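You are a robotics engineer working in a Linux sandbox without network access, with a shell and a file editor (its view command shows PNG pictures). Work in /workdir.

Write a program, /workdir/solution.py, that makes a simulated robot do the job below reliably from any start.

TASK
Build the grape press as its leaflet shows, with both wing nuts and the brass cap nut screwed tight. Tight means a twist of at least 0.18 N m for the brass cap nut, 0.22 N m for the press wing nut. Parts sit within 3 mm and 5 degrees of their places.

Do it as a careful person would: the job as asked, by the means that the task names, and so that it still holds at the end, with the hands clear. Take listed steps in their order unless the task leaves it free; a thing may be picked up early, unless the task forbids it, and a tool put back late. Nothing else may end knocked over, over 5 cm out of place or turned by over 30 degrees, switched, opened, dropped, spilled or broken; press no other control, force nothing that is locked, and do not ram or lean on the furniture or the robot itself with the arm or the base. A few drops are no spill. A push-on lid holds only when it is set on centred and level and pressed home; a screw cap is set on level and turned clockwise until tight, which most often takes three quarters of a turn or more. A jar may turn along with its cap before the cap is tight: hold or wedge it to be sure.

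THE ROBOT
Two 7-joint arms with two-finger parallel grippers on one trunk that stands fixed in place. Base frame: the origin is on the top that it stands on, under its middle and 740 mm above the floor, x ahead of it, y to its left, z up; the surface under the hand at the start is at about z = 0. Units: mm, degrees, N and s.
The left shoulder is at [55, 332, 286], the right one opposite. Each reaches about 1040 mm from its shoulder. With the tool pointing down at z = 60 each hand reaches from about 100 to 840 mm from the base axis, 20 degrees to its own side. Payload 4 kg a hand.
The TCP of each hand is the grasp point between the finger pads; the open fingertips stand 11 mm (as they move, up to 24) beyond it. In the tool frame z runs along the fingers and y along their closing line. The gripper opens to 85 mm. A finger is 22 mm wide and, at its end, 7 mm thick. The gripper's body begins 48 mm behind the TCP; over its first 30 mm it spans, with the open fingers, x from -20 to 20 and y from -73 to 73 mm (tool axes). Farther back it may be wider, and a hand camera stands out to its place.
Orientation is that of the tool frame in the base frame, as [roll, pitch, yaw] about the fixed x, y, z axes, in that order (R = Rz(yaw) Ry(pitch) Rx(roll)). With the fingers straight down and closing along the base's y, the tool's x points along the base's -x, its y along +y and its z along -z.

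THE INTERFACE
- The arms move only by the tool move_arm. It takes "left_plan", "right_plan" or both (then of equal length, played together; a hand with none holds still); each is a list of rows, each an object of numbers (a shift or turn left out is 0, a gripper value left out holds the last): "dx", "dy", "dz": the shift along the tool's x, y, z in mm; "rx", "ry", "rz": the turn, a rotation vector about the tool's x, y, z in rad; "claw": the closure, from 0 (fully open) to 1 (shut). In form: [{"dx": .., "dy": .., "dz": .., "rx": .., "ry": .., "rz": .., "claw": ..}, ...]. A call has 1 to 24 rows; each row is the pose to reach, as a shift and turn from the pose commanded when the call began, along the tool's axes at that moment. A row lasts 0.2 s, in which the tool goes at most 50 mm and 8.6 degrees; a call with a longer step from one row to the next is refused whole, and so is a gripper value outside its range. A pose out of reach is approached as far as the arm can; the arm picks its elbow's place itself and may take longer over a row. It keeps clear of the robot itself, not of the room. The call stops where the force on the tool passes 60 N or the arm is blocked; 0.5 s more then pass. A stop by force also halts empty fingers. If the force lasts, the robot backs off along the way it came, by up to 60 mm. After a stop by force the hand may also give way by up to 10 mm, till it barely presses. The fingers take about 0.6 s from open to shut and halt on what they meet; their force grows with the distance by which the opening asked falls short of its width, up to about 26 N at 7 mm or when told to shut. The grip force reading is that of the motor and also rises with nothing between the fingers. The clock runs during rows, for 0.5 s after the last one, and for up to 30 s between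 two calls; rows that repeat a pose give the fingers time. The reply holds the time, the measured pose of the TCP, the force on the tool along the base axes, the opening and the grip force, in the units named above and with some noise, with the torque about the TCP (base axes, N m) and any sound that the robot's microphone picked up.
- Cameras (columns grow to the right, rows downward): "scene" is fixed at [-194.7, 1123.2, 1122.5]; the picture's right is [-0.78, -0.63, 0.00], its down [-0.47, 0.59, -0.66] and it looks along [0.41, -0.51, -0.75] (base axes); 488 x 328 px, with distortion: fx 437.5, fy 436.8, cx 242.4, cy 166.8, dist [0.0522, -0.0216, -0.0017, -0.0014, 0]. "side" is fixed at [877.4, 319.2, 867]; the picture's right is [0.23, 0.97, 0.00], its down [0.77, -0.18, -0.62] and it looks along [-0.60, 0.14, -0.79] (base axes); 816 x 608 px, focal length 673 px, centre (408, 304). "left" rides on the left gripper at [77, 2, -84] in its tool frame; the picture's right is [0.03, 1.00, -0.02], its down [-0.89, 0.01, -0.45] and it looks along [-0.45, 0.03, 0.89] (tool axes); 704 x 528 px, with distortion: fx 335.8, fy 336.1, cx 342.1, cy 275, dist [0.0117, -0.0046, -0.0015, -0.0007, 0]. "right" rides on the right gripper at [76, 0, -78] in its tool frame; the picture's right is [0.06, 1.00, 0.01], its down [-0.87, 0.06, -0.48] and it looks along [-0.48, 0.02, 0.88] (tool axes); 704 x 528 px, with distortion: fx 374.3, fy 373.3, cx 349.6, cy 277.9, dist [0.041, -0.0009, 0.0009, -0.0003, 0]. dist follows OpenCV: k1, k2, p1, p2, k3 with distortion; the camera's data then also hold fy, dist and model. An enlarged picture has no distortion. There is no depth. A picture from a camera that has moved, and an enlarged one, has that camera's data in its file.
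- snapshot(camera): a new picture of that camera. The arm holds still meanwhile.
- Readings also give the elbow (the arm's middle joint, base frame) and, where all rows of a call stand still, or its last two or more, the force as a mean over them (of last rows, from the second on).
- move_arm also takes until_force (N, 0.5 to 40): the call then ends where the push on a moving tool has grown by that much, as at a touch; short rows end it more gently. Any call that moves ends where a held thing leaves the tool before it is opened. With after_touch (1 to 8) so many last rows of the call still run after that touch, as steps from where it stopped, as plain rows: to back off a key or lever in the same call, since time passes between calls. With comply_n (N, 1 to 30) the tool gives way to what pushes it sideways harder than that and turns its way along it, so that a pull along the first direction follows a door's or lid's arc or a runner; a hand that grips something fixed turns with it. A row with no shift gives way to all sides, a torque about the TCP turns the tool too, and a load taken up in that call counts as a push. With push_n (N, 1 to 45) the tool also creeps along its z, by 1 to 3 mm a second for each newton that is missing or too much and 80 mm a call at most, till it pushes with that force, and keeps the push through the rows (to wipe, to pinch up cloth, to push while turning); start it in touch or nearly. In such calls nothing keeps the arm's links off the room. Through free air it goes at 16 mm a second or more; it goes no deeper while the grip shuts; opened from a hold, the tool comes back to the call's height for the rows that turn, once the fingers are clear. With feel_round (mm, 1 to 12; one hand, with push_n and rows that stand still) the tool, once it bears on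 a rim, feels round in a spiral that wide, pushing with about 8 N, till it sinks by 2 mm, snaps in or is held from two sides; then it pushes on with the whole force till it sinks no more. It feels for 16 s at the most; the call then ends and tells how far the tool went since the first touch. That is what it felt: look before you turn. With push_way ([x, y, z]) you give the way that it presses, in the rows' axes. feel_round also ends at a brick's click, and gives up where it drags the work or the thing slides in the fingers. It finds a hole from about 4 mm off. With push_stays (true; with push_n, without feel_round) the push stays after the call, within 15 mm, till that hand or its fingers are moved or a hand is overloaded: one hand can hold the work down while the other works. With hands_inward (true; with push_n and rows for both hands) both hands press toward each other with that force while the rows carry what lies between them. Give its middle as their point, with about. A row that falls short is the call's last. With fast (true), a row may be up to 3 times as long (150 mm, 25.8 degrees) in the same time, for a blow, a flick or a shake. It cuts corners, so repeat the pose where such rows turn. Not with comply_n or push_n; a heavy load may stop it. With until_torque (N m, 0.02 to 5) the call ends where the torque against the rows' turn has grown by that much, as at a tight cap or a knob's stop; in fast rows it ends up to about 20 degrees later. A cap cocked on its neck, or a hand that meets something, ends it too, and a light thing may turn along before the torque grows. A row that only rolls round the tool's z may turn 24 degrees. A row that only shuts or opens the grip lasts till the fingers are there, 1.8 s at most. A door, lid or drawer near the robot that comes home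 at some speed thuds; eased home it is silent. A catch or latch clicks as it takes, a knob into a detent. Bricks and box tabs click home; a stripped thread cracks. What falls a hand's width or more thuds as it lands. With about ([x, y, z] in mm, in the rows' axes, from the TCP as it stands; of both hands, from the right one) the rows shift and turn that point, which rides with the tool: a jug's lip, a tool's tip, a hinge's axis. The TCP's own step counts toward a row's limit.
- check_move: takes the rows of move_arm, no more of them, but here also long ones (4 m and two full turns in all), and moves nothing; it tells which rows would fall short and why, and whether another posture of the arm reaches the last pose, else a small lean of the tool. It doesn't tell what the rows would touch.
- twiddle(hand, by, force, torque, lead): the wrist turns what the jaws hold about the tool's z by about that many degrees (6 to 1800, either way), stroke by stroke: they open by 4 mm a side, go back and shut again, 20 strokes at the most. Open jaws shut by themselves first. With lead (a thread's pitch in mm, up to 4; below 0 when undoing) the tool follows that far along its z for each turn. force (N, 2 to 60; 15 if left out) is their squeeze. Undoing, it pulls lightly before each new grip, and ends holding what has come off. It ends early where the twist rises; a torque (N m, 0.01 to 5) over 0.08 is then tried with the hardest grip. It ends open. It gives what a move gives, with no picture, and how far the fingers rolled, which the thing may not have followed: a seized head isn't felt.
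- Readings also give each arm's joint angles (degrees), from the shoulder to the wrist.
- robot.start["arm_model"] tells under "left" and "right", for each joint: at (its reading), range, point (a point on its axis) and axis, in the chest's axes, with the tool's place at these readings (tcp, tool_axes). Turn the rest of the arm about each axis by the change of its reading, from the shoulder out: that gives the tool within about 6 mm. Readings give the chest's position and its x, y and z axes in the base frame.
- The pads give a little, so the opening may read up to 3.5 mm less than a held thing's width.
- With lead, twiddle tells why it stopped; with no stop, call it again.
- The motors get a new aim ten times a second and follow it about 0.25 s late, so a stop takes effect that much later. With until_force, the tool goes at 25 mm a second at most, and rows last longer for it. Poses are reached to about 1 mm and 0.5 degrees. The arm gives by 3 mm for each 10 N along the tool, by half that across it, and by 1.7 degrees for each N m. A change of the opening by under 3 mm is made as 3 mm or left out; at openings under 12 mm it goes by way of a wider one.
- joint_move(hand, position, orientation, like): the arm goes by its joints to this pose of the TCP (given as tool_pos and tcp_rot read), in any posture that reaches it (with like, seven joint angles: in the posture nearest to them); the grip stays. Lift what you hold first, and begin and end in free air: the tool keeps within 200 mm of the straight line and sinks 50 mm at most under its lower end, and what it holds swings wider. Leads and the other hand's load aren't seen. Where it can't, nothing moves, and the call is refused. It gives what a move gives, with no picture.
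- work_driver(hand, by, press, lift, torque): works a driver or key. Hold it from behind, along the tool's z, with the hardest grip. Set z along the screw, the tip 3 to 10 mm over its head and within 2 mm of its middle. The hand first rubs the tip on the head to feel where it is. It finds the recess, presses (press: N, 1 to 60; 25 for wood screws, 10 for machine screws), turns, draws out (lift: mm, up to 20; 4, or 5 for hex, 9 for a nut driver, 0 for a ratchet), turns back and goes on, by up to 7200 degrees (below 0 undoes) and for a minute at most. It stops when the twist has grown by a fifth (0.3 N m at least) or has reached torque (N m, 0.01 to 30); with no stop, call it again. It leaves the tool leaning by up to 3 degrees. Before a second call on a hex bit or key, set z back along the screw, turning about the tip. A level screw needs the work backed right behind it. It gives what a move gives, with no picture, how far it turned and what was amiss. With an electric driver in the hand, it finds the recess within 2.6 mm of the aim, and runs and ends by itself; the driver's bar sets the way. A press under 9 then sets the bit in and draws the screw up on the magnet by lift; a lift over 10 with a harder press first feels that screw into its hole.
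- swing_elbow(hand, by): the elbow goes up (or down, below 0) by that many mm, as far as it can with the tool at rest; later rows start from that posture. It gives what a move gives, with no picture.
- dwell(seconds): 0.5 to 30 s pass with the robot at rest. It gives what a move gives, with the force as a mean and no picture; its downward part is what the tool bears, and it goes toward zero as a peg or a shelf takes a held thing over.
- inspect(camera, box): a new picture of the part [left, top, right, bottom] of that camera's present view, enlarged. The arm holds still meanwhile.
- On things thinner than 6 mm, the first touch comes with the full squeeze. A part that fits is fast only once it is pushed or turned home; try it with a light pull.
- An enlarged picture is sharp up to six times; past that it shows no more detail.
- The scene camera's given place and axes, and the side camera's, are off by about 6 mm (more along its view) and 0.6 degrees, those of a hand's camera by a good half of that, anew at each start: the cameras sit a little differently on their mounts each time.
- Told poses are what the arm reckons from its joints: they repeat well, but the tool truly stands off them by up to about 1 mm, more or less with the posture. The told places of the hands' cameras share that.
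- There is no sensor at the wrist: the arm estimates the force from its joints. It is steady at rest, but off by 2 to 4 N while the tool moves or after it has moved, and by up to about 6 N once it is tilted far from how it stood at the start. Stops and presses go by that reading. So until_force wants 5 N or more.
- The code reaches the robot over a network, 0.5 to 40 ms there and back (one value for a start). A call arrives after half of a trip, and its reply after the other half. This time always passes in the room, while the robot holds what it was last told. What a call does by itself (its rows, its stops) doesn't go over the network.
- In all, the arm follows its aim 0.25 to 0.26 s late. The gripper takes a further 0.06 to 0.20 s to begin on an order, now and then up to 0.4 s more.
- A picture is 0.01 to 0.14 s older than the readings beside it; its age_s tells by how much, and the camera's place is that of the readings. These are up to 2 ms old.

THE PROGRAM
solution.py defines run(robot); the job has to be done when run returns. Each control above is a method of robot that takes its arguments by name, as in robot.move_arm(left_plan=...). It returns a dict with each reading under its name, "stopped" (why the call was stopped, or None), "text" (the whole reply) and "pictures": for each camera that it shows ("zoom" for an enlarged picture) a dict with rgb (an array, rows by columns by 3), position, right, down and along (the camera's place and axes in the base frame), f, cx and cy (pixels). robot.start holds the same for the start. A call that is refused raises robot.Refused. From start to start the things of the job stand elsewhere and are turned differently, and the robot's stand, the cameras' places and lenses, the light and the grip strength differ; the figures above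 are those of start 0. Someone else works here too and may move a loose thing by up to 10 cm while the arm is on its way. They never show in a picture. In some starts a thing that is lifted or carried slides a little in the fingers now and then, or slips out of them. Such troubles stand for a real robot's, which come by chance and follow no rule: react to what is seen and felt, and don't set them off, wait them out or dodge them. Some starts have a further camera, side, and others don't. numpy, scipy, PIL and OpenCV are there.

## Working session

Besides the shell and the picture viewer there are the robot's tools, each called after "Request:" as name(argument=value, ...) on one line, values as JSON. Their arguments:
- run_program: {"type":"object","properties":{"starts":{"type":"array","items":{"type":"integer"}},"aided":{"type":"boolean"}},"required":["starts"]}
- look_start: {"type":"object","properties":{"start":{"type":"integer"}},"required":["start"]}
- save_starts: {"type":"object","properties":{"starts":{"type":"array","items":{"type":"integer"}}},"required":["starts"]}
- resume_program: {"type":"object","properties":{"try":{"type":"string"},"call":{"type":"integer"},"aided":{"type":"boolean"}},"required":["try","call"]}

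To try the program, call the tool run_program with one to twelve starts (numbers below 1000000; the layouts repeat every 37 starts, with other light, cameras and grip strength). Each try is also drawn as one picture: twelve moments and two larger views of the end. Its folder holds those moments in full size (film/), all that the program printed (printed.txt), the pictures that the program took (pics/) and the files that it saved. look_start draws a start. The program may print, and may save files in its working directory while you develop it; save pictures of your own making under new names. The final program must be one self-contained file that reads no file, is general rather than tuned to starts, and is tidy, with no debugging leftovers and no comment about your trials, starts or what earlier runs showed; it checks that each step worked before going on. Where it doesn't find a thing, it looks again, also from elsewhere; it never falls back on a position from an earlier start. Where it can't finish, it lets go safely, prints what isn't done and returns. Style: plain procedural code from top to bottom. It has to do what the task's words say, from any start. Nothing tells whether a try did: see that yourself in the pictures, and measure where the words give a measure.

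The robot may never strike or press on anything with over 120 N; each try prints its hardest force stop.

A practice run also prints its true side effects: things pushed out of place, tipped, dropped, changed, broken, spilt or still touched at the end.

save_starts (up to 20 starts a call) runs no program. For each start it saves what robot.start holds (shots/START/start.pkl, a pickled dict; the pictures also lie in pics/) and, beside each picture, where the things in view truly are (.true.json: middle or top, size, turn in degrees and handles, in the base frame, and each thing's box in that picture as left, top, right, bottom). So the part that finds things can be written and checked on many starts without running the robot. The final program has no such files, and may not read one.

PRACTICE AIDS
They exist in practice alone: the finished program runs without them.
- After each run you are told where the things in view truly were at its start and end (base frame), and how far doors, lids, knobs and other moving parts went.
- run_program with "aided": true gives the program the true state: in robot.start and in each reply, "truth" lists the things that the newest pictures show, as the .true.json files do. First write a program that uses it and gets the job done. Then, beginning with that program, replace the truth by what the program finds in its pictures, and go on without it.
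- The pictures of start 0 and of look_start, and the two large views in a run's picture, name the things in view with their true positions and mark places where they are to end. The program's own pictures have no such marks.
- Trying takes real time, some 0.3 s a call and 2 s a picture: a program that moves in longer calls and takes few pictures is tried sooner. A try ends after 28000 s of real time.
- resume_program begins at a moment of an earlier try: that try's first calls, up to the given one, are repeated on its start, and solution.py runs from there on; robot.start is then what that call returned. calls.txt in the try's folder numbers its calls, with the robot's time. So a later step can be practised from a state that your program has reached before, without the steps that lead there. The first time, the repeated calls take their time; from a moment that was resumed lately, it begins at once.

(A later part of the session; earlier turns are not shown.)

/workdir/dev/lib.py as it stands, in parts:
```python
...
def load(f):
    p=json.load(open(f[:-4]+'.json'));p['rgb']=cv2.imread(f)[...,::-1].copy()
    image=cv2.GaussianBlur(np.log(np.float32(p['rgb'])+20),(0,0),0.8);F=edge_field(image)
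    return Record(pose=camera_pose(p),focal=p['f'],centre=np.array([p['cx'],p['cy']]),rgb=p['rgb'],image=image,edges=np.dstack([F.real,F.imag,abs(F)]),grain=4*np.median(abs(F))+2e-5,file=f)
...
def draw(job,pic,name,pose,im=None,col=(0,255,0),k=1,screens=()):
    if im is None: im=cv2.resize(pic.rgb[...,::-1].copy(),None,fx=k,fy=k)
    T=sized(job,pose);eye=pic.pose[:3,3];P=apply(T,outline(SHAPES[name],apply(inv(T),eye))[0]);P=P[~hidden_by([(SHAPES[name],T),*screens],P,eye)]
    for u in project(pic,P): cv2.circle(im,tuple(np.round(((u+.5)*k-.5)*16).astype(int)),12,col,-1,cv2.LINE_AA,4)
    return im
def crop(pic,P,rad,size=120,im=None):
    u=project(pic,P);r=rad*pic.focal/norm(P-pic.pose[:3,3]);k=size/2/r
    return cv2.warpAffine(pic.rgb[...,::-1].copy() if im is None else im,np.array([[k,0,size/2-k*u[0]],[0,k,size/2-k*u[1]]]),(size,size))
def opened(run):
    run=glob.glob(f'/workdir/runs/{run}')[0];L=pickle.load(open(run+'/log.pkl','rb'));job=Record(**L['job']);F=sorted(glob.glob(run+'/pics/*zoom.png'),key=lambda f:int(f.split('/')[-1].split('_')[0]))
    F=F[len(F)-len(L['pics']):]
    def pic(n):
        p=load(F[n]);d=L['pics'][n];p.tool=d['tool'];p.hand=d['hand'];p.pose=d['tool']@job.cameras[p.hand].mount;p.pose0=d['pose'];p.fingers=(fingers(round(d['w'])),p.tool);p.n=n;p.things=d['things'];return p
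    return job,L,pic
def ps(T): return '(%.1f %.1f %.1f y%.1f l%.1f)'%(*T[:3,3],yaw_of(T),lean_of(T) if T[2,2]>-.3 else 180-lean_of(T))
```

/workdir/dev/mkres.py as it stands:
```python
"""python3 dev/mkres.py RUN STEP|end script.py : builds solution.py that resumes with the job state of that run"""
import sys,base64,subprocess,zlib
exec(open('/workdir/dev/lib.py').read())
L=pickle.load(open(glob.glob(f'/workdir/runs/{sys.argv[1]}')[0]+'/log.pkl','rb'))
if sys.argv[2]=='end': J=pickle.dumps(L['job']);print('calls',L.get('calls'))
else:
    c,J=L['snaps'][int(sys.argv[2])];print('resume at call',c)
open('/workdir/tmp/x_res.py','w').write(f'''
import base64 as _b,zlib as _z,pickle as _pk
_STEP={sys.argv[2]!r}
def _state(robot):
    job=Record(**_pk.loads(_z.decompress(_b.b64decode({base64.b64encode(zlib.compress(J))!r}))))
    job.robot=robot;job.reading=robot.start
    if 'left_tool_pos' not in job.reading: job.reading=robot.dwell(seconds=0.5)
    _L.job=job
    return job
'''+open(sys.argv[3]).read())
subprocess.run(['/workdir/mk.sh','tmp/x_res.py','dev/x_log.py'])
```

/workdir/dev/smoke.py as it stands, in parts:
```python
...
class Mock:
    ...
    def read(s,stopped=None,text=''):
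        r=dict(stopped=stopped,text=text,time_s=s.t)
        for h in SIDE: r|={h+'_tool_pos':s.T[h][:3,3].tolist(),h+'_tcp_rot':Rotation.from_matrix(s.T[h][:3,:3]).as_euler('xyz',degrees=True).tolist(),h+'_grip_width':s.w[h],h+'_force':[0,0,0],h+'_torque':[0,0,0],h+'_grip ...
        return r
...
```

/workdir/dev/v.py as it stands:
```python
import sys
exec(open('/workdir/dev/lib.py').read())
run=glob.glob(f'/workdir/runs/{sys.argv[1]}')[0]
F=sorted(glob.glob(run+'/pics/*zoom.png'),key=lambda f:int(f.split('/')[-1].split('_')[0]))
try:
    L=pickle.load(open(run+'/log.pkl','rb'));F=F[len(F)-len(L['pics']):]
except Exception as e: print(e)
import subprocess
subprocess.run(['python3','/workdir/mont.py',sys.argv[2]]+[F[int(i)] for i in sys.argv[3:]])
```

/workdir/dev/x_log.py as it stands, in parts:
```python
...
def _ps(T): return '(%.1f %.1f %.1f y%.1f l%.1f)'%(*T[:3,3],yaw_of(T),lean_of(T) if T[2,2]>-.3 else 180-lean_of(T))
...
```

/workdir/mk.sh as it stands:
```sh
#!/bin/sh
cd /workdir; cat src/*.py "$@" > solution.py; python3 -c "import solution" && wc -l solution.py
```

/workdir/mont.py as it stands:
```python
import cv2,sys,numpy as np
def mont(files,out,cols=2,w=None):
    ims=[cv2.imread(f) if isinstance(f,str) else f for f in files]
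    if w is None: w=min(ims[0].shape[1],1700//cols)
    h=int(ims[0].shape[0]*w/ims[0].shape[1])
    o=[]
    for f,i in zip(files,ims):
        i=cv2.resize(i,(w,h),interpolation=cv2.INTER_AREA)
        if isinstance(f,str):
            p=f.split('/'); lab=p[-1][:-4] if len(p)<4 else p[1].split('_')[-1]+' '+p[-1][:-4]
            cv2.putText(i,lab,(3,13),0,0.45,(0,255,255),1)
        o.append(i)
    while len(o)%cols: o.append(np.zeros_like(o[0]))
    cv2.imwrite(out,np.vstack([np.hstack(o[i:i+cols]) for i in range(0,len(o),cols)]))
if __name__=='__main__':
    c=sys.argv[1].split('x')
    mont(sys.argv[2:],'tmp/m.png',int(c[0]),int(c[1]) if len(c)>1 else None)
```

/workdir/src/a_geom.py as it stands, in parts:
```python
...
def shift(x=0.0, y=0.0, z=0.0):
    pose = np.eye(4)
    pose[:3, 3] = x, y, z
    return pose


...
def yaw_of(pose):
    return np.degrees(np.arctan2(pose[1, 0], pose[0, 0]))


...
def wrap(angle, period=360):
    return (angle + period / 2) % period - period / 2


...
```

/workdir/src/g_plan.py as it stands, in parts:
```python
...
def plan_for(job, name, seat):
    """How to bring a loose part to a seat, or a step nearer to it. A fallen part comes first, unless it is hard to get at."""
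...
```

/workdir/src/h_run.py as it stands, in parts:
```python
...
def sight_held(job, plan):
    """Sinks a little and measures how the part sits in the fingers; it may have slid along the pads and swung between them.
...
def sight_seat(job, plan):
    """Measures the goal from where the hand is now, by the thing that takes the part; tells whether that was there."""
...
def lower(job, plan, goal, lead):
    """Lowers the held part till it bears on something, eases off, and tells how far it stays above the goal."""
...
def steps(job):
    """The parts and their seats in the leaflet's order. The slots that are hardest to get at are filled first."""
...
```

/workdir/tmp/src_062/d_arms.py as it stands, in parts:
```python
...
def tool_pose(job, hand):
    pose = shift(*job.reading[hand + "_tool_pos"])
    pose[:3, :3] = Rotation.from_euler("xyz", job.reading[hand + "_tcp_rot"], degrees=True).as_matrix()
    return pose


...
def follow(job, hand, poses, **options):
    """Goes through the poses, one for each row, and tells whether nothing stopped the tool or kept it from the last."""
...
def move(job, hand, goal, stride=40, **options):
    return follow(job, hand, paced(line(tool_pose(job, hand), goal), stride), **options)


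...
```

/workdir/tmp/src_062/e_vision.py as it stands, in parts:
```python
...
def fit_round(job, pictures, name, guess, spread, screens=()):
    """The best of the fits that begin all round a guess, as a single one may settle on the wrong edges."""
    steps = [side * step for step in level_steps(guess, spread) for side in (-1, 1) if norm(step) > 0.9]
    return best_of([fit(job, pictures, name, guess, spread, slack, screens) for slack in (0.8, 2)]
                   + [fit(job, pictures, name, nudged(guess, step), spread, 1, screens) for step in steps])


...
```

```bash
cd /workdir && sed -n '/^#15 /,/^#17 /p' runs/064_start136/printed.txt | cut -c1-220 | head -60; sed -n '/^#15 /,/^#16 /p' runs/064_start144/printed.txt | cut -c1-220;  python3 dev/v.py 064_start136 3x500 124 125 126 127 128 129
```

```text
#15 call 454 wing nut
[t826 w966 p123] TAKE wing nut (182.7 -200.3 -12.8 y-75.2 l0.0) left cost 0.5 w 23 tilt 0 (182.7 -200.3 13.6 y-75.2 l0.0) -> (373.4 105.3 205.5 y102.9 l0.0)
   sight p123 True 0.75 sh 1.00 [-2.1 -0.4  0.4] [0.  0.  0.4]
   guide p124 0.72 sh 1.00 [-0.1 -0.   1.1] [ 0.   0.1 -0.1]
   took t840.2 True w -0.5 30.7 [-2.7, -1.4, 2.8]
   base p125 0.73 sh 0.74 [-1.7 -0.6  0.1] [0. 0. 0.]
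   held p127 0.75 sh 0.91 [ 0.   0.1 -0.5] [-0.2  0.3 -0.5] w -0.5
   !send c475 t858.7 left 6 until_force row 6: touch (375.1 103.2 216.7 y103.6 l0.3) 
   short 11.8 [ 0.8 -0.4]
   tight False 9.7/-4/11
   ~call 480 heard: thud
   sight p129 False 0.25 sh 1.00 [ 5.3 -2.2  0.2] [ 0.1 -0.4 -8.3]
[t932 w1081 p136]   NOTE search [374. 104.] p130 0.16/1.0 [372 105 192] L12 p133 0.01/1.0 [ 184 -200   -2] L0
   straighten left (324.2 110.4 361.6 y-80.6 l22.1) [-12  35 -76  78  14 102  18] [ 27  18  -3  79 -10 102  49] None 4.1s
[t967 w1162 p140]   NOTE search [374. 102.] p136 0.24/0.6 [552 158  -1] L11
[t1023 w1244 p144]   NOTE search [194. 102.] p140 0.17/0.6 [108 289   3] L75
[t1076 w1335 p148]   NOTE search [374. -78.] p144 0.09/0.6 [284  -8  30] L7
[t1129 w1410 p152]   NOTE search [374. 282.] p148 0.18/0.6 [394 117  16] L107
[t1230 w1515 p159]   NOTE search [554. 102.] p152 0.40/1.0 [553 162  -2] L124 p156 0.48/1.0 [553 162  -2] L124
[t1230 w1515 p159]   found again wing nut (548.1 156.2 4.0 y-41.0 l56.0)
[t1230 w1516 p159] TAKE wing nut (548.1 156.2 4.0 y-41.0 l56.0) left cost 21.3 w 50 tilt -48 (561.6 171.8 10.7 y-131.0 l48.0) -> (536.0 133.7 14.6 y59.0 l43.8)
   sight p159 True 0.60 sh 1.00 [-0.6  1.6 -2.1] [ 0.  -0.2 -0.1]
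   guide p160 0.52 sh 1.00 [-0.1  0.1  0.1] [-0.1  0.2  0.2]
   took t1247.2 True w -0.3 30.5 [-2.2, 5.3, 6.4]
   short 2.7 [ 0.3 -0.4]
[t1293 w1566 p164]   NOTE search [546. 155.] p161 0.03/1.0 [550 160  -2] L124
[t1375 w1660 p171]   NOTE search [530. 122.] p164 0.56/1.0 [538 132  -2] L0 p168 0.73/1.0 [538 132  -3] L0
[t1375 w1660 p171]   found again wing nut (537.9 132.3 -13.2 y144.9 l0.0)
[t1375 w1660 p171] TAKE wing nut (537.9 132.3 -13.2 y144.9 l0.0) left cost 0.5 w 23 tilt 0 (537.9 132.3 13.2 y-35.1 l0.0) -> (374.0 103.6 205.6 y102.9 l0.0)
   sight p171 True 0.75 sh 1.00 [1.2 0.9 0.6] [-0.  -0.   0.1]
   guide p172 0.72 sh 1.00 [0.  0.2 1.4] [-0.1 -0.  -0.2]
   took t1387.3 True w -0.5 30.7 [-0.9, 0.5, 2.9]
   base p173 0.62 sh 0.83 [2.4 2.7 0.1] [-0.  0.  0.]
   held p175 0.72 sh 0.91 [ 0.3 -0.2 -0.8] [ 0.2 -0.5  0. ] w -0.5
   !send c628 t1404.3 left 7 until_force row 6: touch (371.3 105.9 215.0 y102.8 l0.5) 
   short 9.7 [ 0.  -0.7]
   !send c701 t1555.2 left 24 about until_torque row 15: torque (371.6 105.5 205.6 y-17.1 l0.2) 
   !send c707 t1563.7 left 24 about until_torque row 8: torque (371.4 105.3 206.1 y-16.9 l0.4) 
   tight True 8.7/-23/65 8.0/0/62 7.5/0/63 6.6/0/65 6.1/0/65 5.3/1/67 4.5/0/63 3.8/0/64 3.0/0/69 2.3/0/68 1.5/0/66 0.5/0/67 0.4/38/58 0.5/38/58
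   sight p190 True 0.75 sh 0.97 [-1.2 -0.2 -0.7] [-0.6  0.5 -0. ]
#16 call 712 wing nut
[t1567 w2001 p191] TAKE wing nut (354.6 -334.3 -12.8 y13.5 l0.0) left cost 10.0 w 50 tilt -10 (354.2 -332.7 12.7 y-76.5 l10.0) -> (451.7 -248.3 13.6 y-90.0 l10.0)
   straighten left (370.8 104.6 359.2 y-16.7 l0.5) [ 92  21  80  88 -20  89   5] [ 28  10  -9  85   1  85 -20] None 4.7s
   sight p191 True 0.74 sh 1.00 [-0.3  1.6  0.4] [-0. -0.  0.]
   guide p192 0.71 sh 1.00 [-0.2  0.2  1.3] [-0.2 -0.  -0. ]
   took t1588.8 True w -0.6 30.3 [-0.2, -0.1, 3.9]
   short 1.9 [ 1.2 -0.1]
   sight p193 True 0.72 sh 1.00 [-0.  -0.6 -0.9] [-0.   0.  -0.1]
[t1604 w2023 p194] TAKE wing nut (452.9 -250.5 -10.8 y-0.2 l0.3) left cost 0.5 w 23 tilt 0 (452.8 -250.6 15.5 y-0.2 l0.3) -> (381.8 -105.8 205.6 y62.9 l0.0)
   sight p194 True 0.79 sh 1.00 [-0.3  0.2 -0.7] [0. 0. 0.]
   guide p195 0.74 sh 1.00 [-0.4 -0.1  0.3] [-0.  0.  0.]
   took t1620.2 True w -0.5 30.8 [-0.9, -2.2, 1.1]
   base p196 0.72 sh 0.83 [ 0.1 -3.3 -0. ] [0. 0. 0.]
   held p198 0.75 sh 0.90 [ 0.   0.1 -0.5] [-0.1  0.8  0.2] w -0.5
   !send c753 t1633.8 left 6 until_force row 6: touch (385.0 -105.2 215.8 y62.6 l0.7) 
   short 9.9 [-0.8 -0.5]
   !send c826 t1793.0 left 24 about until_torque row 10: torque (385.9 -105.6 206.3 y3.6 l0.8) 
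   !send c832 t1801.6 left 24 about until_torque row 7: torque (385.7 -105.5 206.0 y-12.3 l0.8) 
   tight True 8.6/2/67 7.9/0/66 7.1/0/65 6.5/0/66 5.8/0/69 5.0/1/68 4.4/0/70 3.7/0/66 2.8/0/68 2.2/0/69 1.5/0/67 0.7/1/67 0.3/26/71 0.5/36/67
   sight p213 True 0.74 sh 0.96 [ 0.4 -0.4 -0.8] [ 0.4 -0.5  0. ]
#15 call 454 wing nut
[t836 w1000 p126] TAKE wing nut (269.2 -246.7 -9.8 y76.8 l0.0) left cost 0.5 w 21 tilt 0 (269.2 -246.7 16.4 y-103.2 l0.0) -> (259.4 -96.7 192.1 y-5.9 l0.0)
   sight p126 True 0.79 sh 1.00 [ 1.7 -0.4 -0.6] [-0.  -0.   0.2]
   guide p127 0.79 sh 1.00 [-0.1  0.2  0.2] [ 0.  -0.1 -0.2]
   took t851.0 True w -0.2 32.4 [-0.8, 0.1, -0.7]
   base p128 0.69 sh 0.82 [1.2 0.1 0. ] [-0.  0.  0.]
   held p130 0.66 sh 0.97 [ 0.4  0.  -0.1] [-0.3 -0.6 -7.5] w -0.2
   !send c474 t866.0 left 6 until_force row 6: touch (262.0 -97.8 198.9 y1.5 l0.9) 
   short 6.0 [ 1.6 -0.4]
   tight False 5.2/-21/19
   sight p132 True 0.78 sh 0.97 [3.6 0.1 0.4] [  0.1   0.8 -14.9]
   base p133 0.58 sh 0.39 [ 0.4 -1.3  0. ] [ 0. -0.  0.]
[t875 w1054 p134] TAKE wing nut (259.7 -98.1 171.2 y-21.0 l0.4) left cost 1.1 w 21 tilt 0 (259.6 -98.0 197.4 y-21.0 l0.4) -> (259.4 -98.7 192.1 y-5.9 l0.0)
   sight p134 True 0.81 sh 1.00 [-1.2 -0.4  0.5] [0.5 0.5 0.1]
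   guide p135 0.66 sh 0.97 [0.2 0.1 0.7] [-0.1 -0.1 -0.1]
   took t891.8 True w -0.2 32.4 [0.0, -0.5, 1.0]
   !send c547 t1009.8 left 24 about until_torque row 24: torque (259.3 -98.2 191.0 y169.2 l0.1) 
   !send c553 t1019.5 left 24 about until_torque row 13: torque (259.5 -97.8 191.7 y168.0 l0.4) 
   tight True 6.2/1/77 5.5/1/75 5.0/0/75 4.0/0/74 3.4/0/77 2.7/0/76 1.6/0/79 1.0/0/77 0.3/0/78 0.0/34/73 -0.1/35/72
   sight p147 True 0.79 sh 0.96 [-0.1  0.7 -0.3] [-0.1  0.5  0.3]
#16 call 558 wing nut
```

View /workdir/tmp/m.png

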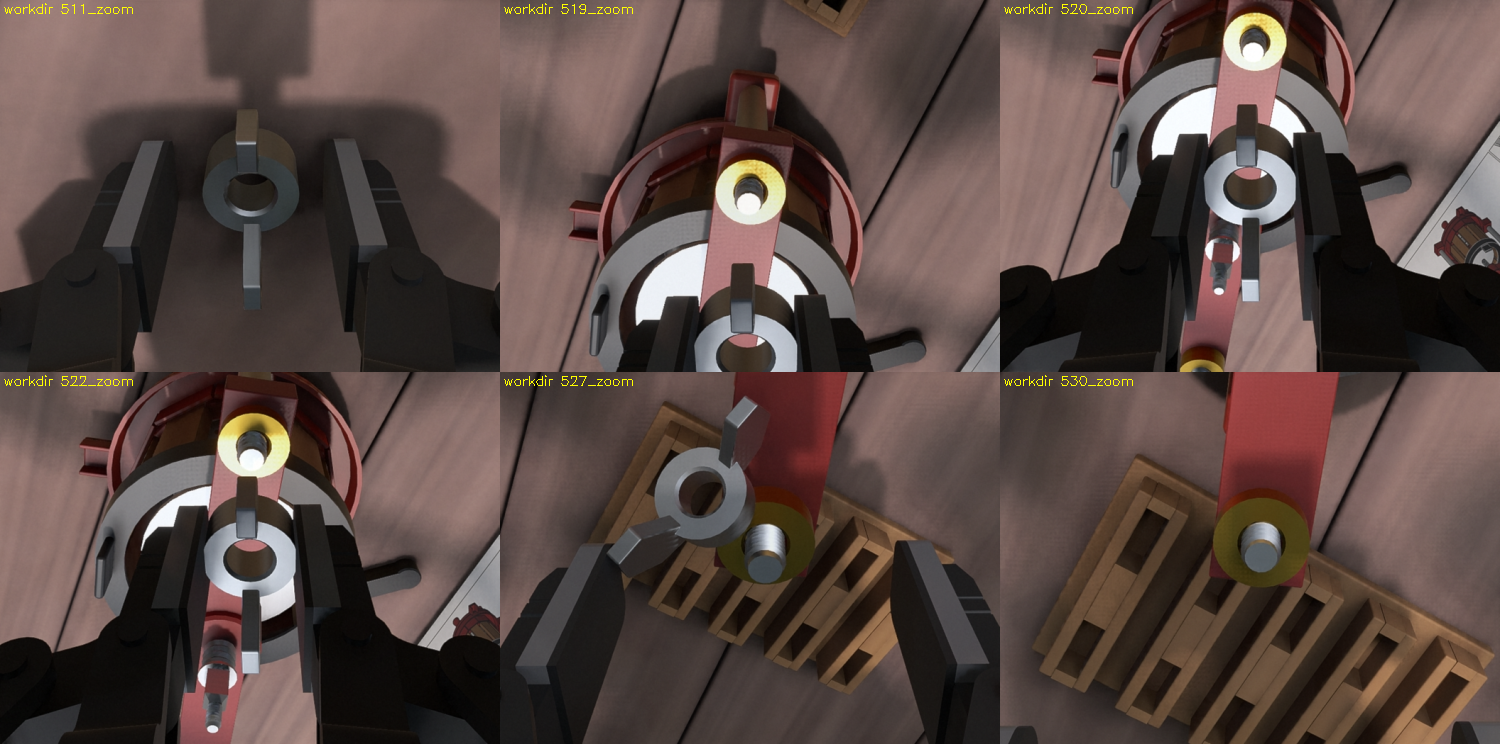

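```bash
cd /workdir && head -8 runs/064_start136/printed.txt | cut -c1-330; grep -h "base p\|short" runs/064_start136/printed.txt | cut -c1-60 | paste - - | head -30; cat > dev/t22.py <<'EOF'
"""nut stopping heights"""
import sys,glob,re
for no in sys.argv[1:]:
  for r in sorted(glob.glob(f'/workdir/runs/{no}_*')):
    t=open(r+'/printed.txt').read();s=float(re.findall(r'calibrated True \(.*\) ([\d.]+)',t)[0]);z=re.findall(r'calibrated True \(\S+ \S+ (\S+)',t)[0];o=[]
    for blk in re.split(r'\n#',t):
        if re.match(r'1[568] ',blk):
            for m in re.finditer(r'short (\S+) .*\n(?:   (?:!send|tw) .*\n)*   tight (\w+) ?(\S*)',blk): o.append('%.1f%s(%s)'%(float(m[1])/s,'' if m[2]=='True' else '!',m[3][:8] if '/' in m[3] else ''))
    print(r[-12:],'%.3f'%s,z,*o)
EOF
python3 dev/t22.py 053 054 064
```

```text
   straighten left (470.8 272.6 325.6 y-180.0 l0.1) [-36  28 -69  85  26  85 147] [  3  15  -6  86   2  80 171] None 3.6s
[t21 w17 p1] base (374.2 -1.5 0.0 y93.0 l0.0) 1.0137499745009169
   straighten left (443.6 33.5 365.3 y-121.1 l21.4) [-17  22 -75  89  28  64  60] [ 26   9 -11  90  -1  60  84] None 3.6s
  calib n 14 rms [0.51 0.69 0.62 1.68 0.94 0.42] [ -0.14  -4.91 -11.96  -0.03   2.29   0.5    0.2    1.34  -0.1   -0.25   0.28   0.97  -3.53  -0.24   0.13  -0.49  -0.25]
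  calib n 14 rms [0.84 0.75 0.69 1.63 1.33 0.54] [-0.11 -0.03 -0.76  0.03  0.16  0.49  0.13  1.35 -0.1  -0.24  0.25  0.96 -3.81 -0.34  0.1  -0.47 -0.29]
[t76 w120 p15] calibrated True (379.1 -1.5 -12.7 y93.0 l0.0) 1.0386
[t152 w326 p29] survey leaflet (580.9 -152.8 -12.7 y-10.0 l0.0) base(379.1 -1.5 -12.7 y93.0 l0.0) full rack(342.8 239.6 -11.9 y71.5 l0.0) crossbar(608.0 301.5 -12.2 y75.6 l0.1) hoop(448.8 -252.8 -13.6 y-83.4 l0.0) strainer(182.7 56.8 -13.0 y0.0 l0.0) handle(497.3 -105.6 -12.7 y31.0 l0.0) wing nut(354.6 -334.3 -12.8 y13.5 l0.0) w
[t184 w358 p32] staves (437.2 244.6 -1.9 y70.8 l0.3) (415.9 179.0 -1.8 y71.5 l0.6) (333.1 206.9 -2.1 y70.9 l0.6) (395.4 258.5 -2.3 y71.0 l0.1) (354.2 271.9 -1.8 y71.4 l0.3) (373.4 193.4 -2.2 y71.5 l0.1) (270.9 299.6 -1.2 y69.2 l0.1) (251.0 234.2 -1.0 y70.5 l1.1) (290.6 220.6 -2.1 y70.0 l0.1) (312.1 285.8 -2.2 y72.2 l0.2)
   base p34 0.52 sh 0.54 [-0.2  0.1  1. ] [-0.  0.  0.]	   short 1.9 [ 0.3 -0.1]
   base p40 0.60 sh 0.83 [ 0.2 -1.2 -0.2] [-0. -0.  0.]	   short 0.3 [-0.7 -0.5]
   base p46 0.56 sh 0.67 [-0.2  0.3 -0. ] [-0.  0.  0.]	   short 0.9 [ 0.3 -0.1]
   base p52 0.53 sh 0.81 [ 0.3 -0.7  0.2] [-0.  0.  0.]	   short 0.9 [-0.8 -0.3]
   base p58 0.54 sh 0.80 [-0.2  1.3 -0. ] [-0.  -0.  -0.1]	   short 0.5 [ 0.5 -0.2]
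   base p64 0.55 sh 0.72 [ 0.2 -1.1  0. ] [-0.   0.   0.1]	   short 1.3 [ 0.1 -0.4]
   base p70 0.54 sh 0.68 [-0.1  1.2 -0.2] [ 0.  -0.  -0.1]	   short 0.7 [-0.   0.2]
   base p76 0.54 sh 0.67 [ 0.1 -0.4  0. ] [-0.  -0.   0.1]	   short 0.6 [-0.7  0.2]
   base p82 0.53 sh 0.62 [ 0.5  0.4 -0. ] [-0.  0. -0.]	   short 0.5 [-0.3 -0.8]
   base p88 0.49 sh 0.56 [-0.7  0.  -0. ] [-0.  0.  0.]	   short 1.1 [ 0.  -0.4]
   base p94 0.47 sh 0.53 [ 0.7 -0.4  0.3] [-0.  -0.  -0.2]	   short 0.6 [-0.3  0.3]
   base p100 0.52 sh 0.37 [-0.5  1.3 -0.3] [-0.   0.   0.1]	   base p107 0.55 sh 0.07 [ 0.3 -0.6  0. ] [-0.  -0.  -0.1]
   short 1.1 [ 0.  -0.2]	   base p113 0.43 sh 0.07 [-0.5  0.1  0.1] [-0. -0.  0.]
   short 0.6 [-0.1 -0.4]	   base p119 0.57 sh 0.26 [ 1.3  0.  -0.2] [-0. -0.  0.]
   short 0.8 [0.1 0.2]	   base p125 0.73 sh 0.74 [-1.7 -0.6  0.1] [0. 0. 0.]
   short 11.8 [ 0.8 -0.4]	   short 2.7 [ 0.3 -0.4]
   base p173 0.62 sh 0.83 [2.4 2.7 0.1] [-0.  0.  0.]	   short 9.7 [ 0.  -0.7]
   short 1.9 [ 1.2 -0.1]	   base p196 0.72 sh 0.83 [ 0.1 -3.3 -0. ] [0. 0. 0.]
   short 9.9 [-0.8 -0.5]	   base p216 0.77 sh 0.30 [0.3 0.6 0.2] [ 0. -0.  1.]
   short -0.2 [-0.3 -0.3]	   short 1.8 [0.  0.2]
   base p225 0.61 sh 0.47 [-0.3  0.7 -0.1] [0.  0.  0.2]	   short 7.1 [-0.3 -0.4]
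053_start111 0.923 0.6 6.5(6.6/0/64) 6.4(6.5/4/65) 3.1()
053_start112 0.940 -3.5 8.8(7.7/0/64) 8.3(7.7/0/61) 5.7()
053_start113 0.924 -7.2 9.5(9.6/-1/6) 9.3(9.5/22/6) 5.4()
053_start114 0.937 -1.8 10.5(10.2/2/6) 10.2(9.8/0/70) 6.1()
053_start115 1.047 -1.0 10.4(10.1/21/) 10.3(9.6/0/64) 4.8()
053_start116 0.985 -2.4 7.0(6.6/0/61) 5.7(6.7/0/69) 4.0()
053_start117 0.965 -4.0 9.6(9.1/0/73) 10.0(9.2/0/67) 5.4()
053_start118 0.974 -7.2 8.0(7.5/0/68) 7.5(7.1/0/63) 6.9()
053_start119 0.930 -7.5 6.4(6.3/0/70) 6.6(6.0/0/68) 6.0()
053_start120 0.979 -1.1 8.7(8.3/6/56) 8.3(8.4/20/5) 6.3()
053_start121 0.929 -6.1 9.9(8.8/0/61) 9.3(9.2/-4/5) 11.1!()
053_start122 0.941 -3.3 9.8(8.6/-2/7) 9.1(7.9/0/64) 4.6()
054_start123 0.924 -5.2 8.8(7.9/0/73) 7.6(6.9/0/61) 5.6()
054_start124 0.996 -0.0 7.8(7.3/0/71) 7.5(6.5/1/63) 4.8()
054_start125 0.991 -5.8 9.9(9.3/-8/7) 10.3(9.4/-3/7) 4.9()
054_start126 0.981 -5.0 8.5(7.9/5/70) 8.1(7.7/0/73) 6.4()
054_start127 0.961 -5.2 9.3(8.7/-9/7) 9.7(9.3/-22/) 4.0!()
054_start128 0.956 -9.2 10.2(9.7/0/68) 9.6(10.3/5/6) 5.8()
054_start129 0.979 -1.9
054_start130 1.033 -3.4 10.0(9.4/-2/6) 10.5(9.5/0/69) 6.2()
054_start131 0.936 -8.7 7.5(8.9/22/6) 9.2(9.0/0/72) 4.0!()
054_start132 1.003 -8.2 9.2(9.3/1/65) 9.6(8.7/-22/) 5.3()
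054_start133 0.940 -1.5 8.6(7.9/0/67) 9.3(8.4/-10/) 5.4()
054_start134 1.050 -5.8 7.4(7.1/0/61) 7.4(7.1/1/64) 5.9()
064_start135 0.931 -2.3 6.3(6.6/22/6) 6.7(6.6/0/71) 5.4()
064_start136 1.039 -12.7 11.4!(9.7/-4/1) 9.3(8.7/-23/) 9.5(8.6/2/67) 6.8()
064_start137 0.943 -3.9 6.9(6.6/1/67) 7.3(6.6/1/65) 6.0()
064_start138 1.009 -3.1 9.0(7.7/-22/) 8.6(7.8/0/71) 5.9()
064_start139 0.972 -5.9 10.2(9.4/-3/6) 9.8(9.1/1/73) 4.8()
064_start140 1.040 -10.7 8.0(7.9/22/4) 7.8(7.7/5/66) 5.1()
064_start141 0.939 -1.2 7.4(6.3/0/72) 6.8(6.3/0/71) 7.6()
064_start142 0.939 -4.9 9.0(9.4/2/71) 9.3(8.7/0/65) 4.3()
064_start143 0.922 -5.9 10.9(10.2/-7/) 9.8(9.4/3/72) 5.9()
064_start144 0.956 -9.7 6.3!(5.2/-21/) 7.2(6.8/3/72) 5.5()
064_start145 1.020 -1.9 8.6(7.7/23/6) 8.2(7.8/-22/) 7.0()
064_start146 0.980 -5.4 9.7(8.1/1/64) 9.3(8.1/2/62) 5.2()
```

```bash
cd /workdir && ls runs/064_start136 | head; cat dev/stats.py | head -30; cat dev/t21.py | head -30
```

```text
calls.txt
film
film.png
log.pkl
pics
printed.txt
solution.py
import sys,glob,re,numpy as np,collections
D=collections.defaultdict(list)
for f in glob.glob(f'/workdir/runs/{sys.argv[1]}_*/printed.txt'):
    for l in open(f):
        m=re.search(r'TAKE ([a-z ]+) \(',l)
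        if m: name=m[1];ph='a';continue
        if l.startswith('   took'): ph='c'
        m=re.match(r'   (held|base|sight|guide) p\d+ (?:True |False )?([\d.]+) sh ([\d.]+) \[(.*?)\] \[(.*?)\]',l)
        if m:
            D[name,ph+m[1]].append([float(m[2]),float(m[3]),*map(float,m[4].split()),*map(float,m[5].split())])
            if ph=='a': ph='b'
np.set_printoptions(precision=1,suppress=True,linewidth=200)
for k in sorted(D):
    A=np.array(D[k]);print('%-9s %-7s n%3d score %s med %.2f share %.2f'%(*k,len(A),' '.join('%.2f'%x for x in np.sort(A[:,0])[:3]),np.median(A[:,0]),A[:,1].min()),'mean',A[:,2:5].mean(0),'sd',A[:,2:].std(0))
import sys,glob,re,collections
D=collections.defaultdict(list)
for r in sys.argv[1:]:
  for f in sorted(glob.glob(f'/workdir/runs/{r}_*/printed.txt')):
    for l in open(f):
        m=re.search(r'TAKE ([a-z ]+) \(.*-> \(\S+ \S+ (\S+)',l)
        if m: name=m[1];z=float(m[2]);D[name].append([f[14:-12].replace('_start','/')]);continue
        m=re.match(r'   short (\S+)',l)
        if m: D[name][-1].append(float(m[1]))
for k,v in D.items():
    v=[x for x in v if len(x)>1]
    lim={'wing nut':12,'cap nut':9}.get(k,2)
    print(k,len(v),[x for x in v if len(x)>2 or x[1]>lim])
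```

```bash
cd /workdir && cat > dev/t23.py <<'EOF'
"""wing nut first half turn: held offset, nut offset in tool frame after opening"""
exec(open('/workdir/dev/lib.py').read())
R=[]
for no in sys.argv[1:]:
  for r in sorted(glob.glob(f'/workdir/runs/{no}_*')):
    L=pickle.load(open(r+'/log.pkl','rb'));B={}
    for f in L['fits']:
        if f[1]=='wing nut' and (f[0] not in B or f[4]>B[f[0]][4]): B[f[0]]=f
    for n,f in B.items():
        if tuple(f[7])==(2,2,2,1,1,8) and n-1 in B and tuple(B[n-1][7])[:3]==(2,2,1):
            h=(inv(L['pics'][n-1]['tool'])@B[n-1][3])[:3,3];a=(inv(L['pics'][n]['tool'])@f[3])[:3,3]
            c=(inv(L['pics'][n+3]['tool'])@B[n+3][3])[:3,3] if n+3 in B else a*0
            print(r[-12:],L['pics'][n]['hand'][0],h.round(1),(a-h).round(1)[:2],(c-h).round(1)[:2],'%.0f'%wrap(yaw_of(inv(L['pics'][n]['tool'])@f[3]),180));R.append(np.r_[h,a-h])
print(np.std(R,0),np.mean(R,0))
EOF
python3 dev/t23.py 054 064
```

```text
054_start123 l [ 0.2  0.3 26.5] [-0.  -0.1] [1.3 0.2] -0
054_start123 r [ 0.   0.3 27.1] [-0.1  0.1] [0.4 0.4] -0
054_start124 l [ 0.1 -0.1 26.5] [ 0.3 -0. ] [-0.6  0.1] -0
054_start124 l [-0.5 -0.1 25.8] [ 0.3 -0.1] [-0.7  0.1] -1
054_start125 l [-0.4  0.  26.4] [-0.6 -0.1] [-0.3  0.1] 9
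054_start125 l [-0.4  0.1 26.4] [-0.5 -0.1] [0.4 0.3] 3
054_start126 l [-0.5 -0.3 28. ] [ 0.8 -0.1] [-0.3  0. ] -5
054_start126 l [ 0.1 -0.3 26.3] [0.1 0.2] [0.7 0.3] -1
054_start127 l [ 0.2 -0.2 28. ] [ 0.5 -0. ] [-0.6 -0.5] 10
054_start127 r [ 0.5 -0.4 27.1] [ 1.3 -0. ] [-0.9  0. ] 23
054_start128 l [-0.5  0.2 26.8] [0.2 0. ] [0.1 1. ] -0
054_start128 r [ 0.1 -0.3 26.3] [-0.2  0.1] [-0.6  0.3] -5
054_start130 l [ 0.   0.2 26.4] [ 0.5 -0. ] [-0.1  0.4] 2
054_start130 l [-0.   0.2 26.1] [ 0.4 -0.1] [0.5 0.6] 0
054_start131 l [-0.  -0.3 27.7] [-0.2 -0. ] [-0.7 -0.2] -23
054_start131 l [ 0.  -0.3 27. ] [0.3 0. ] [-0.   0.2] -0
054_start132 r [-1.4  0.  26.3] [ 0.1 -0. ] [-0.5 -0.2] -2
054_start132 r [-0.5  0.  25.9] [-1.2 -0.1] [-1.6 -0.2] 22
054_start133 l [-0.3 -0.1 26.3] [-0.5  0. ] [ 0.6 -0.6] 0
054_start133 r [ 0.1  0.1 26.3] [0.2 0. ] [-0.9  0.1] 11
054_start134 r [ 0.1 -0.1 26.1] [0.4 0. ] [-0.3  0. ] -1
054_start134 r [-0.2 -0.1 27.6] [0.2 0. ] [-0.2 -0.5] -1
064_start135 l [-0.4 -0.2 27.3] [-0.2 -0.1] [ 0.2 -0.1] -22
064_start135 l [ 0.2 -0.2 26.8] [-0.  -0.2] [-0.6 -0.7] -1
064_start136 l [-0.  -0.1 25.7] [1.6 0.9] [  43.7 -157.6] 5
064_start136 l [-1.  -0.2 26. ] [-0.2 -0. ] [-0.6  0.2] 23
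064_start136 l [-1.4 -0.1 26.6] [0.2 0.1] [-1.6 -0.8] -3
064_start137 l [-0.4  0.3 27. ] [ 0.2 -0.1] [-0.8  1.2] -1
064_start137 l [-0.   0.4 25.7] [-0.1  0. ] [0.3 0.1] -2
064_start138 l [-0.9 -0.1 27.6] [ 1.2 -0.1] [-1.  1.] 22
064_start138 l [-0.4 -0.  26.6] [0.6 0. ] [-0.8 -0.6] 1
064_start139 l [-0.2 -0.  26. ] [-0.3  0.1] [-0.9 -0. ] 3
064_start139 r [ 0.1  0.  26.7] [0.3 0. ] [-0.1  0.3] -1
064_start140 r [-0.8  0.2 26.3] [-1.5 -0.1] [-0.3 -0.1] -22
064_start140 l [-0.1  0.3 26.3] [-0.4  0.1] [0.2 1. ] -5
064_start141 l [-0.7 -0.3 27.4] [0.4 0.1] [-0.4 -0.1] -0
064_start141 l [-1.2 -0.3 27.4] [ 0.3 -0. ] [0.1 0.3] -0
064_start142 l [-0.8 -0.  27.8] [-0.2  0. ] [-0.1 -0. ] -2
064_start142 r [-0.9 -0.4 26.1] [ 0.2 -0. ] [-0.6 -1.4] -1
064_start143 r [-0.1 -0.2 25.6] [ 0.6 -0. ] [-0.3 -0. ] 7
064_start143 l [ 0.3 -0.2 26.4] [0.9 0.1] [-0.7 -0.2] -4
064_start144 l [-0.5  0.  27. ] [2.  0.8] [-0.1  0.1] 22
064_start144 l [-0.4  0.  26.9] [0.5 0.1] [-0.3 -0.6] -4
064_start145 l [-1.3 -0.3 26.5] [0.3 0.1] [0.4 0.1] -23
064_start145 l [-0.4 -0.3 26.2] [0. 0.] [-1.6  0.1] 23
064_start146 l [ 0.1  0.1 25.3] [0.8 0. ] [0.4 0. ] -2
064_start146 l [-0.2  0.1 26.1] [ 0.4 -0.1] [0.4 0. ] -3
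[0.45 0.2  0.65 0.62 0.18 0.6 ] [-0.32 -0.05 26.59  0.22  0.03 -0.65]
```

```bash
cd /workdir && cat > tmp/t.py <<'EOF'
exec(open('dev/lib.py').read())
job,L,pic=opened('064_start136')
ims=[]
W=max([f for f in L['fits'] if f[0]==125],key=lambda f:f[4])[3]
for n in (125,127,128,129,173,175):
    p=pic(n);r=fit_round(job,[p],'washer',W,(3,3,.3,.02,.02,0));print(n,ps(p.tool),ps(r.pose),r.score)
    im=draw(job,p,'washer',W)
    ims.append(crop(p,W[:3,3],30,400,im))
cv2.imwrite('tmp/m.png',np.vstack([np.hstack(ims[i:i+3]) for i in (0,3)]))
for m in L['moves']:
    if m[-1] in(126,127,128): print(m[1],m[2],m[3],ps(m[4]),ps(m[5]),ps(m[6]),m[7])
EOF
python3 tmp/t.py; sed -n 470,482p runs/064_start136/calls.txt | cut -c1-200
```

```text
125 (373.8 105.4 289.3 y102.7 l0.1) (374.0 103.6 171.0 y-116.7 l0.0) 0.6085953900586304
127 (373.8 105.4 259.8 y102.7 l0.1) (374.2 103.2 171.1 y-116.7 l0.0) 0.5611171604915747
128 (373.8 102.6 216.4 y-76.8 l0.2) (370.8 106.6 171.0 y-116.7 l0.0) 0.35787992959767134
129 (374.1 103.3 299.3 y-76.9 l0.1) (370.8 106.0 171.0 y-116.7 l0.0) 0.5918508285733234
173 (373.7 104.5 289.5 y102.8 l0.4) (371.2 105.8 171.0 y-116.7 l0.0) 0.5872691208595987
175 (373.7 104.5 259.5 y102.8 l0.5) (371.1 105.8 171.0 y-116.7 l0.0) 0.5530049585407648
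3 {'until_force': 15} True (373.7 104.9 289.6 y102.7 l0.1) (373.7 104.9 259.6 y102.7 l0.1) (373.4 105.1 259.8 y102.7 l0.0) [-0.7, 1.1, 1.8]
4 {'until_force': 15} True (373.4 105.1 259.8 y102.7 l0.0) (374.3 103.6 221.4 y103.3 l0.3) (374.7 103.9 220.9 y103.6 l0.5) [-1.3, 0.5, 1.7]
6 {'until_force': 12} False (374.7 103.9 220.9 y103.6 l0.5) (374.3 103.6 203.4 y103.3 l0.3) (375.1 103.2 216.7 y103.6 l0.3) [-0.1, 0.3, 0.8]
470 852.6 s inspect
471 852.8 s inspect
472 854.5 s move_arm
473 854.5 s inspect
474 857.0 s move_arm
475 858.7 s move_arm
476 864.1 s move_arm
477 865.6 s move_arm
478 865.6 s inspect
479 866.5 s move_arm
480 867.9 s move_arm
481 867.9 s inspect
482 869.3 s move_arm
```

```bash
cd /workdir; cat > tmp/x.py <<'EOF'
def run(robot):
    job=_state(robot)
    plan=plan_for(job,*steps(job)[15]);hand=plan.hand
    plan.held=inv(plan.grasp.tool)
    print(hand,_ps(tool_pose(job,hand)),_ps(plan.goal@plan.grasp.tool))
    for mode in (0,1):
      for aside in ((0,0),(1,0),(0,-1.3),(-1.7,0),(0,2),(2.5,0)):
        move(job,hand,shift(z=85)@plan.goal@inv(plan.held))
        plan.part.pose=tool_pose(job,hand)@plan.held
        sight_seat(job,plan);sight_held(job,plan)
        lower(job,plan,plan.goal@shift(*aside),11*job.size)
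        here=tool_pose(job,hand);T=plan.goal@inv(plan.held)
        rows=np.arange(1,25);stirs=np.interp(rows,(0,4,18,23),(0,2,2,0))*np.exp(1j*np.pi*rows/5)
        if mode==0: follow(job,hand,[shift(s.real,s.imag,-2.5)@here for s in stirs])
        else: follow(job,hand,[shift(s.real,s.imag,0)@here for s in stirs],push_n=4)
        print('RES',mode,aside,(here-T)[:3,3].round(1),(tool_pose(job,hand)-T)[:3,3].round(1),job.reading[hand+'_force'])
        move(job,hand,shift(z=10)@tool_pose(job,hand),5)
EOF
python3 dev/mkres.py 064_start136 15 tmp/x.py
```

```text
1839 solution.py
resume at call 454
```

Request:
resume_program(try="064_start136", call=469)

```text
start 136: the program ran to its end; ended at 1015 s after 108 calls; force stops 0; side effects: gp nut0 is still touched; picture: runs/065_start136/film.png
truly, at the start (base frame, mm): grape press base middle [368.0, -1.0, 92.0], turned -87.0 degrees; strainer disc middle [182.0, 57.0, 4.0], turned 126.0 degrees; oak stave middle [269.0, 299.0, 54.0], turned -112.0 degrees; oak stave middle [311.0, 286.0, 54.0], turned 72.0 degrees; oak stave middle [352.0, 272.0, 54.0], turned 72.0 degrees; oak stave middle [393.0, 258.0, 54.0], turned 72.0 degrees; oak stave middle [434.0, 245.0, 54.0], turned 72.0 degrees; oak stave middle [248.0, 235.0, 54.0], turned 72.0 degrees; oak stave middle [289.0, 221.0, 54.0], turned 72.0 degrees; oak stave middle [330.0, 207.0, 54.0], turned 72.0 degrees; oak stave middle [371.0, 194.0, 54.0], turned 72.0 degrees; oak stave middle [413.0, 180.0, 54.0], turned 72.0 degrees; basket hoop middle [448.0, -251.0, 9.0], turned -83.0 degrees; press crossbar middle [606.0, 301.0, 44.0], turned -104.0 degrees; spindle handle middle [496.0, -105.0, -1.0], turned -149.0 degrees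; thick washer middle [280.0, -217.0, -4.0], turned -17.0 degrees
truly, at the end (base frame, mm): grape press base middle [367.0, 3.0, 92.0], turned -86.0 degrees; strainer disc middle [378.0, 4.0, 35.0], turned -170.0 degrees; oak stave middle [410.0, 54.0, 74.0], turned 148.0 degrees; oak stave middle [433.0, 26.0, 74.0], turned -68.0 degrees; oak stave middle [322.0, -18.0, 74.0], turned 112.0 degrees; oak stave middle [339.0, 49.0, 74.0], turned -140.0 degrees; oak stave middle [374.0, 62.0, 74.0], turned 3.0 degrees; oak stave middle [416.0, -42.0, 74.0], turned 40.0 degrees; oak stave middle [436.0, -11.0, 74.0], turned 76.0 degrees; oak stave middle [346.0, -48.0, 74.0], turned 148.0 degrees; oak stave middle [320.0, 18.0, 74.0], turned -104.0 degrees; oak stave middle [382.0, -56.0, 74.0], turned -176.0 degrees; basket hoop middle [378.0, 3.0, 130.0], turned 93.0 degrees; press crossbar middle [377.0, 3.0, 163.0], turned -86.0 degrees; spindle handle middle [496.0, -105.0, -1.0], turned -149.0 degrees; thick washer middle [384.0, -102.0, 178.0], turned -66.0 degrees
```

```bash
cd /workdir && grep -v "send" runs/065_start136/printed.txt | cut -c1-120
```

```text
left (373.4 104.9 289.6 y102.7 l0.1) (373.4 105.3 205.5 y102.9 l0.0)
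   base p0 0.70 sh 0.73 [-2.1 -0.8  0.1] [-0.  0.  0.]
   held p2 0.73 sh 0.91 [-0.2  0.1  0.4] [-0.2  0.4 -0.5] w -0.5
   short 9.1 [-0.3  0.4]
RES 0 (0, 0) [-0.3  0.4  9.1] [-0.2  0.3  9. ] [-4.2, 1.2, 6.3]
   base p3 0.69 sh 0.83 [2.  0.2 0.1] [-0.  0.  0.]
   held p5 0.71 sh 0.90 [-0.1 -0.1  0.6] [-0.1  0.5 -1.7] w -0.5
   short 10.3 [ 0.  -1.6]
RES 0 (1, 0) [-0.2 -0.7 10.3] [-0.3 -0.6 10.3] [-1.4, -0.3, 5.9]
   base p6 0.74 sh 0.79 [-0.9 -0.6  0. ] [-0.  0.  0.]
   held p8 0.66 sh 0.87 [-0.7 -0.  -0.1] [  0.2  -0.1 -19.6] w -2.2
   short 9.7 [-1.3  0.3]
RES 0 (0, -1.3) [0.  0.6 9.7] [0.1 0.6 9.7] [-5.4, 2.6, 7.8]
   base p9 0.64 sh 0.82 [1.9 0.  0. ] [-0.  0.  0.]
   held p11 0.64 sh 0.87 [-0.6 -0.2  0.1] [-0.   0.4 -0.4] w -2.2
   short 9.7 [ 0.1 -0. ]
RES 0 (-1.7, 0) [ 0.5 -1.7  9.7] [ 0.6 -1.7  9.6] [-0.9, 4.0, 6.3]
   base p12 0.69 sh 0.77 [-0.9  0.   0. ] [-0.  0.  0.]
   held p14 0.66 sh 0.87 [0.4 0.1 0.3] [ 0.1  0.1 -0. ] w -2.2
   short 9.7 [ 1.2 -0.1]
RES 0 (0, 2) [-0.7 -0.5  9.7] [-0.8 -0.5  9.7] [-2.3, 1.4, 6.4]
   base p15 0.72 sh 0.82 [0.4 1.  0.1] [-0.  0.  0.]
   held p17 0.65 sh 0.87 [0.4 0.2 0. ] [ 0.1  0.2 -0.4] w -2.2
   short 11.7 [0.  0.2]
RES 0 (2.5, 0) [-0.5  2.7 11.7] [-0.5  0.2 10. ] [0.4, -4.8, 3.6]
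   base p18 0.73 sh 0.82 [1.1 0.9 0. ] [-0.  0.  0.]
   held p20 0.66 sh 0.87 [ 0.4  0.2 -0.2] [ 0.1 -0.4 -0.1] w -2.2
   short 10.1 [ 0.3 -0.9]
RES 1 (0, 0) [ 0.3 -0.9 10.1] [ 0.3 -0.8 10.1] [-3.0, -1.0, 4.7]
   base p21 0.72 sh 0.82 [-0.3  0.1  0. ] [-0.  0.  0.]
   held p23 0.67 sh 0.87 [ 0.  -0.  -0.1] [ 0.1 -0.1 -0. ] w -2.2
   short 9.9 [ 0.3 -1.1]
RES 1 (1, 0) [ 0.1 -0.1  9.9] [ 0.1 -0.1  9.9] [-3.1, -2.1, 3.8]
   base p24 0.72 sh 0.83 [ 0.5 -0.1  0. ] [-0.  0.  0.]
   held p26 0.66 sh 0.87 [-0.5 -0.2 -0.2] [ 0.1  0.1 -0. ] w -2.2
   short 9.7 [-0.8 -0.9]
RES 1 (0, -1.3) [ 0.4 -0.7  9.7] [ 0.4 -0.7  9.7] [-3.3, -0.9, 4.4]
   base p27 0.71 sh 0.80 [ 0.5 -0.9  0. ] [-0.  0.  0.]
   held p29 0.66 sh 0.87 [-0.1  0.  -0.1] [0.  0.2 0. ] w -2.2
   short 9.6 [-0.5  0.3]
RES 1 (-1.7, 0) [-0.1 -1.4  9.6] [ 0.  -1.5  9.5] [-3.4, 3.1, 5.0]
   base p30 0.72 sh 0.77 [-1.3  0.1  0. ] [-0.  0.  0.]
   held p32 0.66 sh 0.87 [0.5 0.2 0.2] [-0.1  0.   0.2] w -2.2
   short 9.6 [0.9 0.9]
RES 1 (0, 2) [-1.   0.4  9.6] [-1.   0.3  9.6] [-0.7, 2.3, 4.3]
   base p33 0.73 sh 0.83 [ 1.5  0.8 -0. ] [-0.  0.  0.]
   held p35 0.67 sh 0.87 [0.2 0.1 0.1] [ 0.1  0.2 -0.1] w -2.2
   short 11.8 [0.2 0.1]
RES 1 (2.5, 0) [-0.3  2.6 11.8] [-0.4 -0.7  9.6] [-2.4, -4.6, 3.5]
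[t1015 w889 p36] END
                                                                                                                        
```

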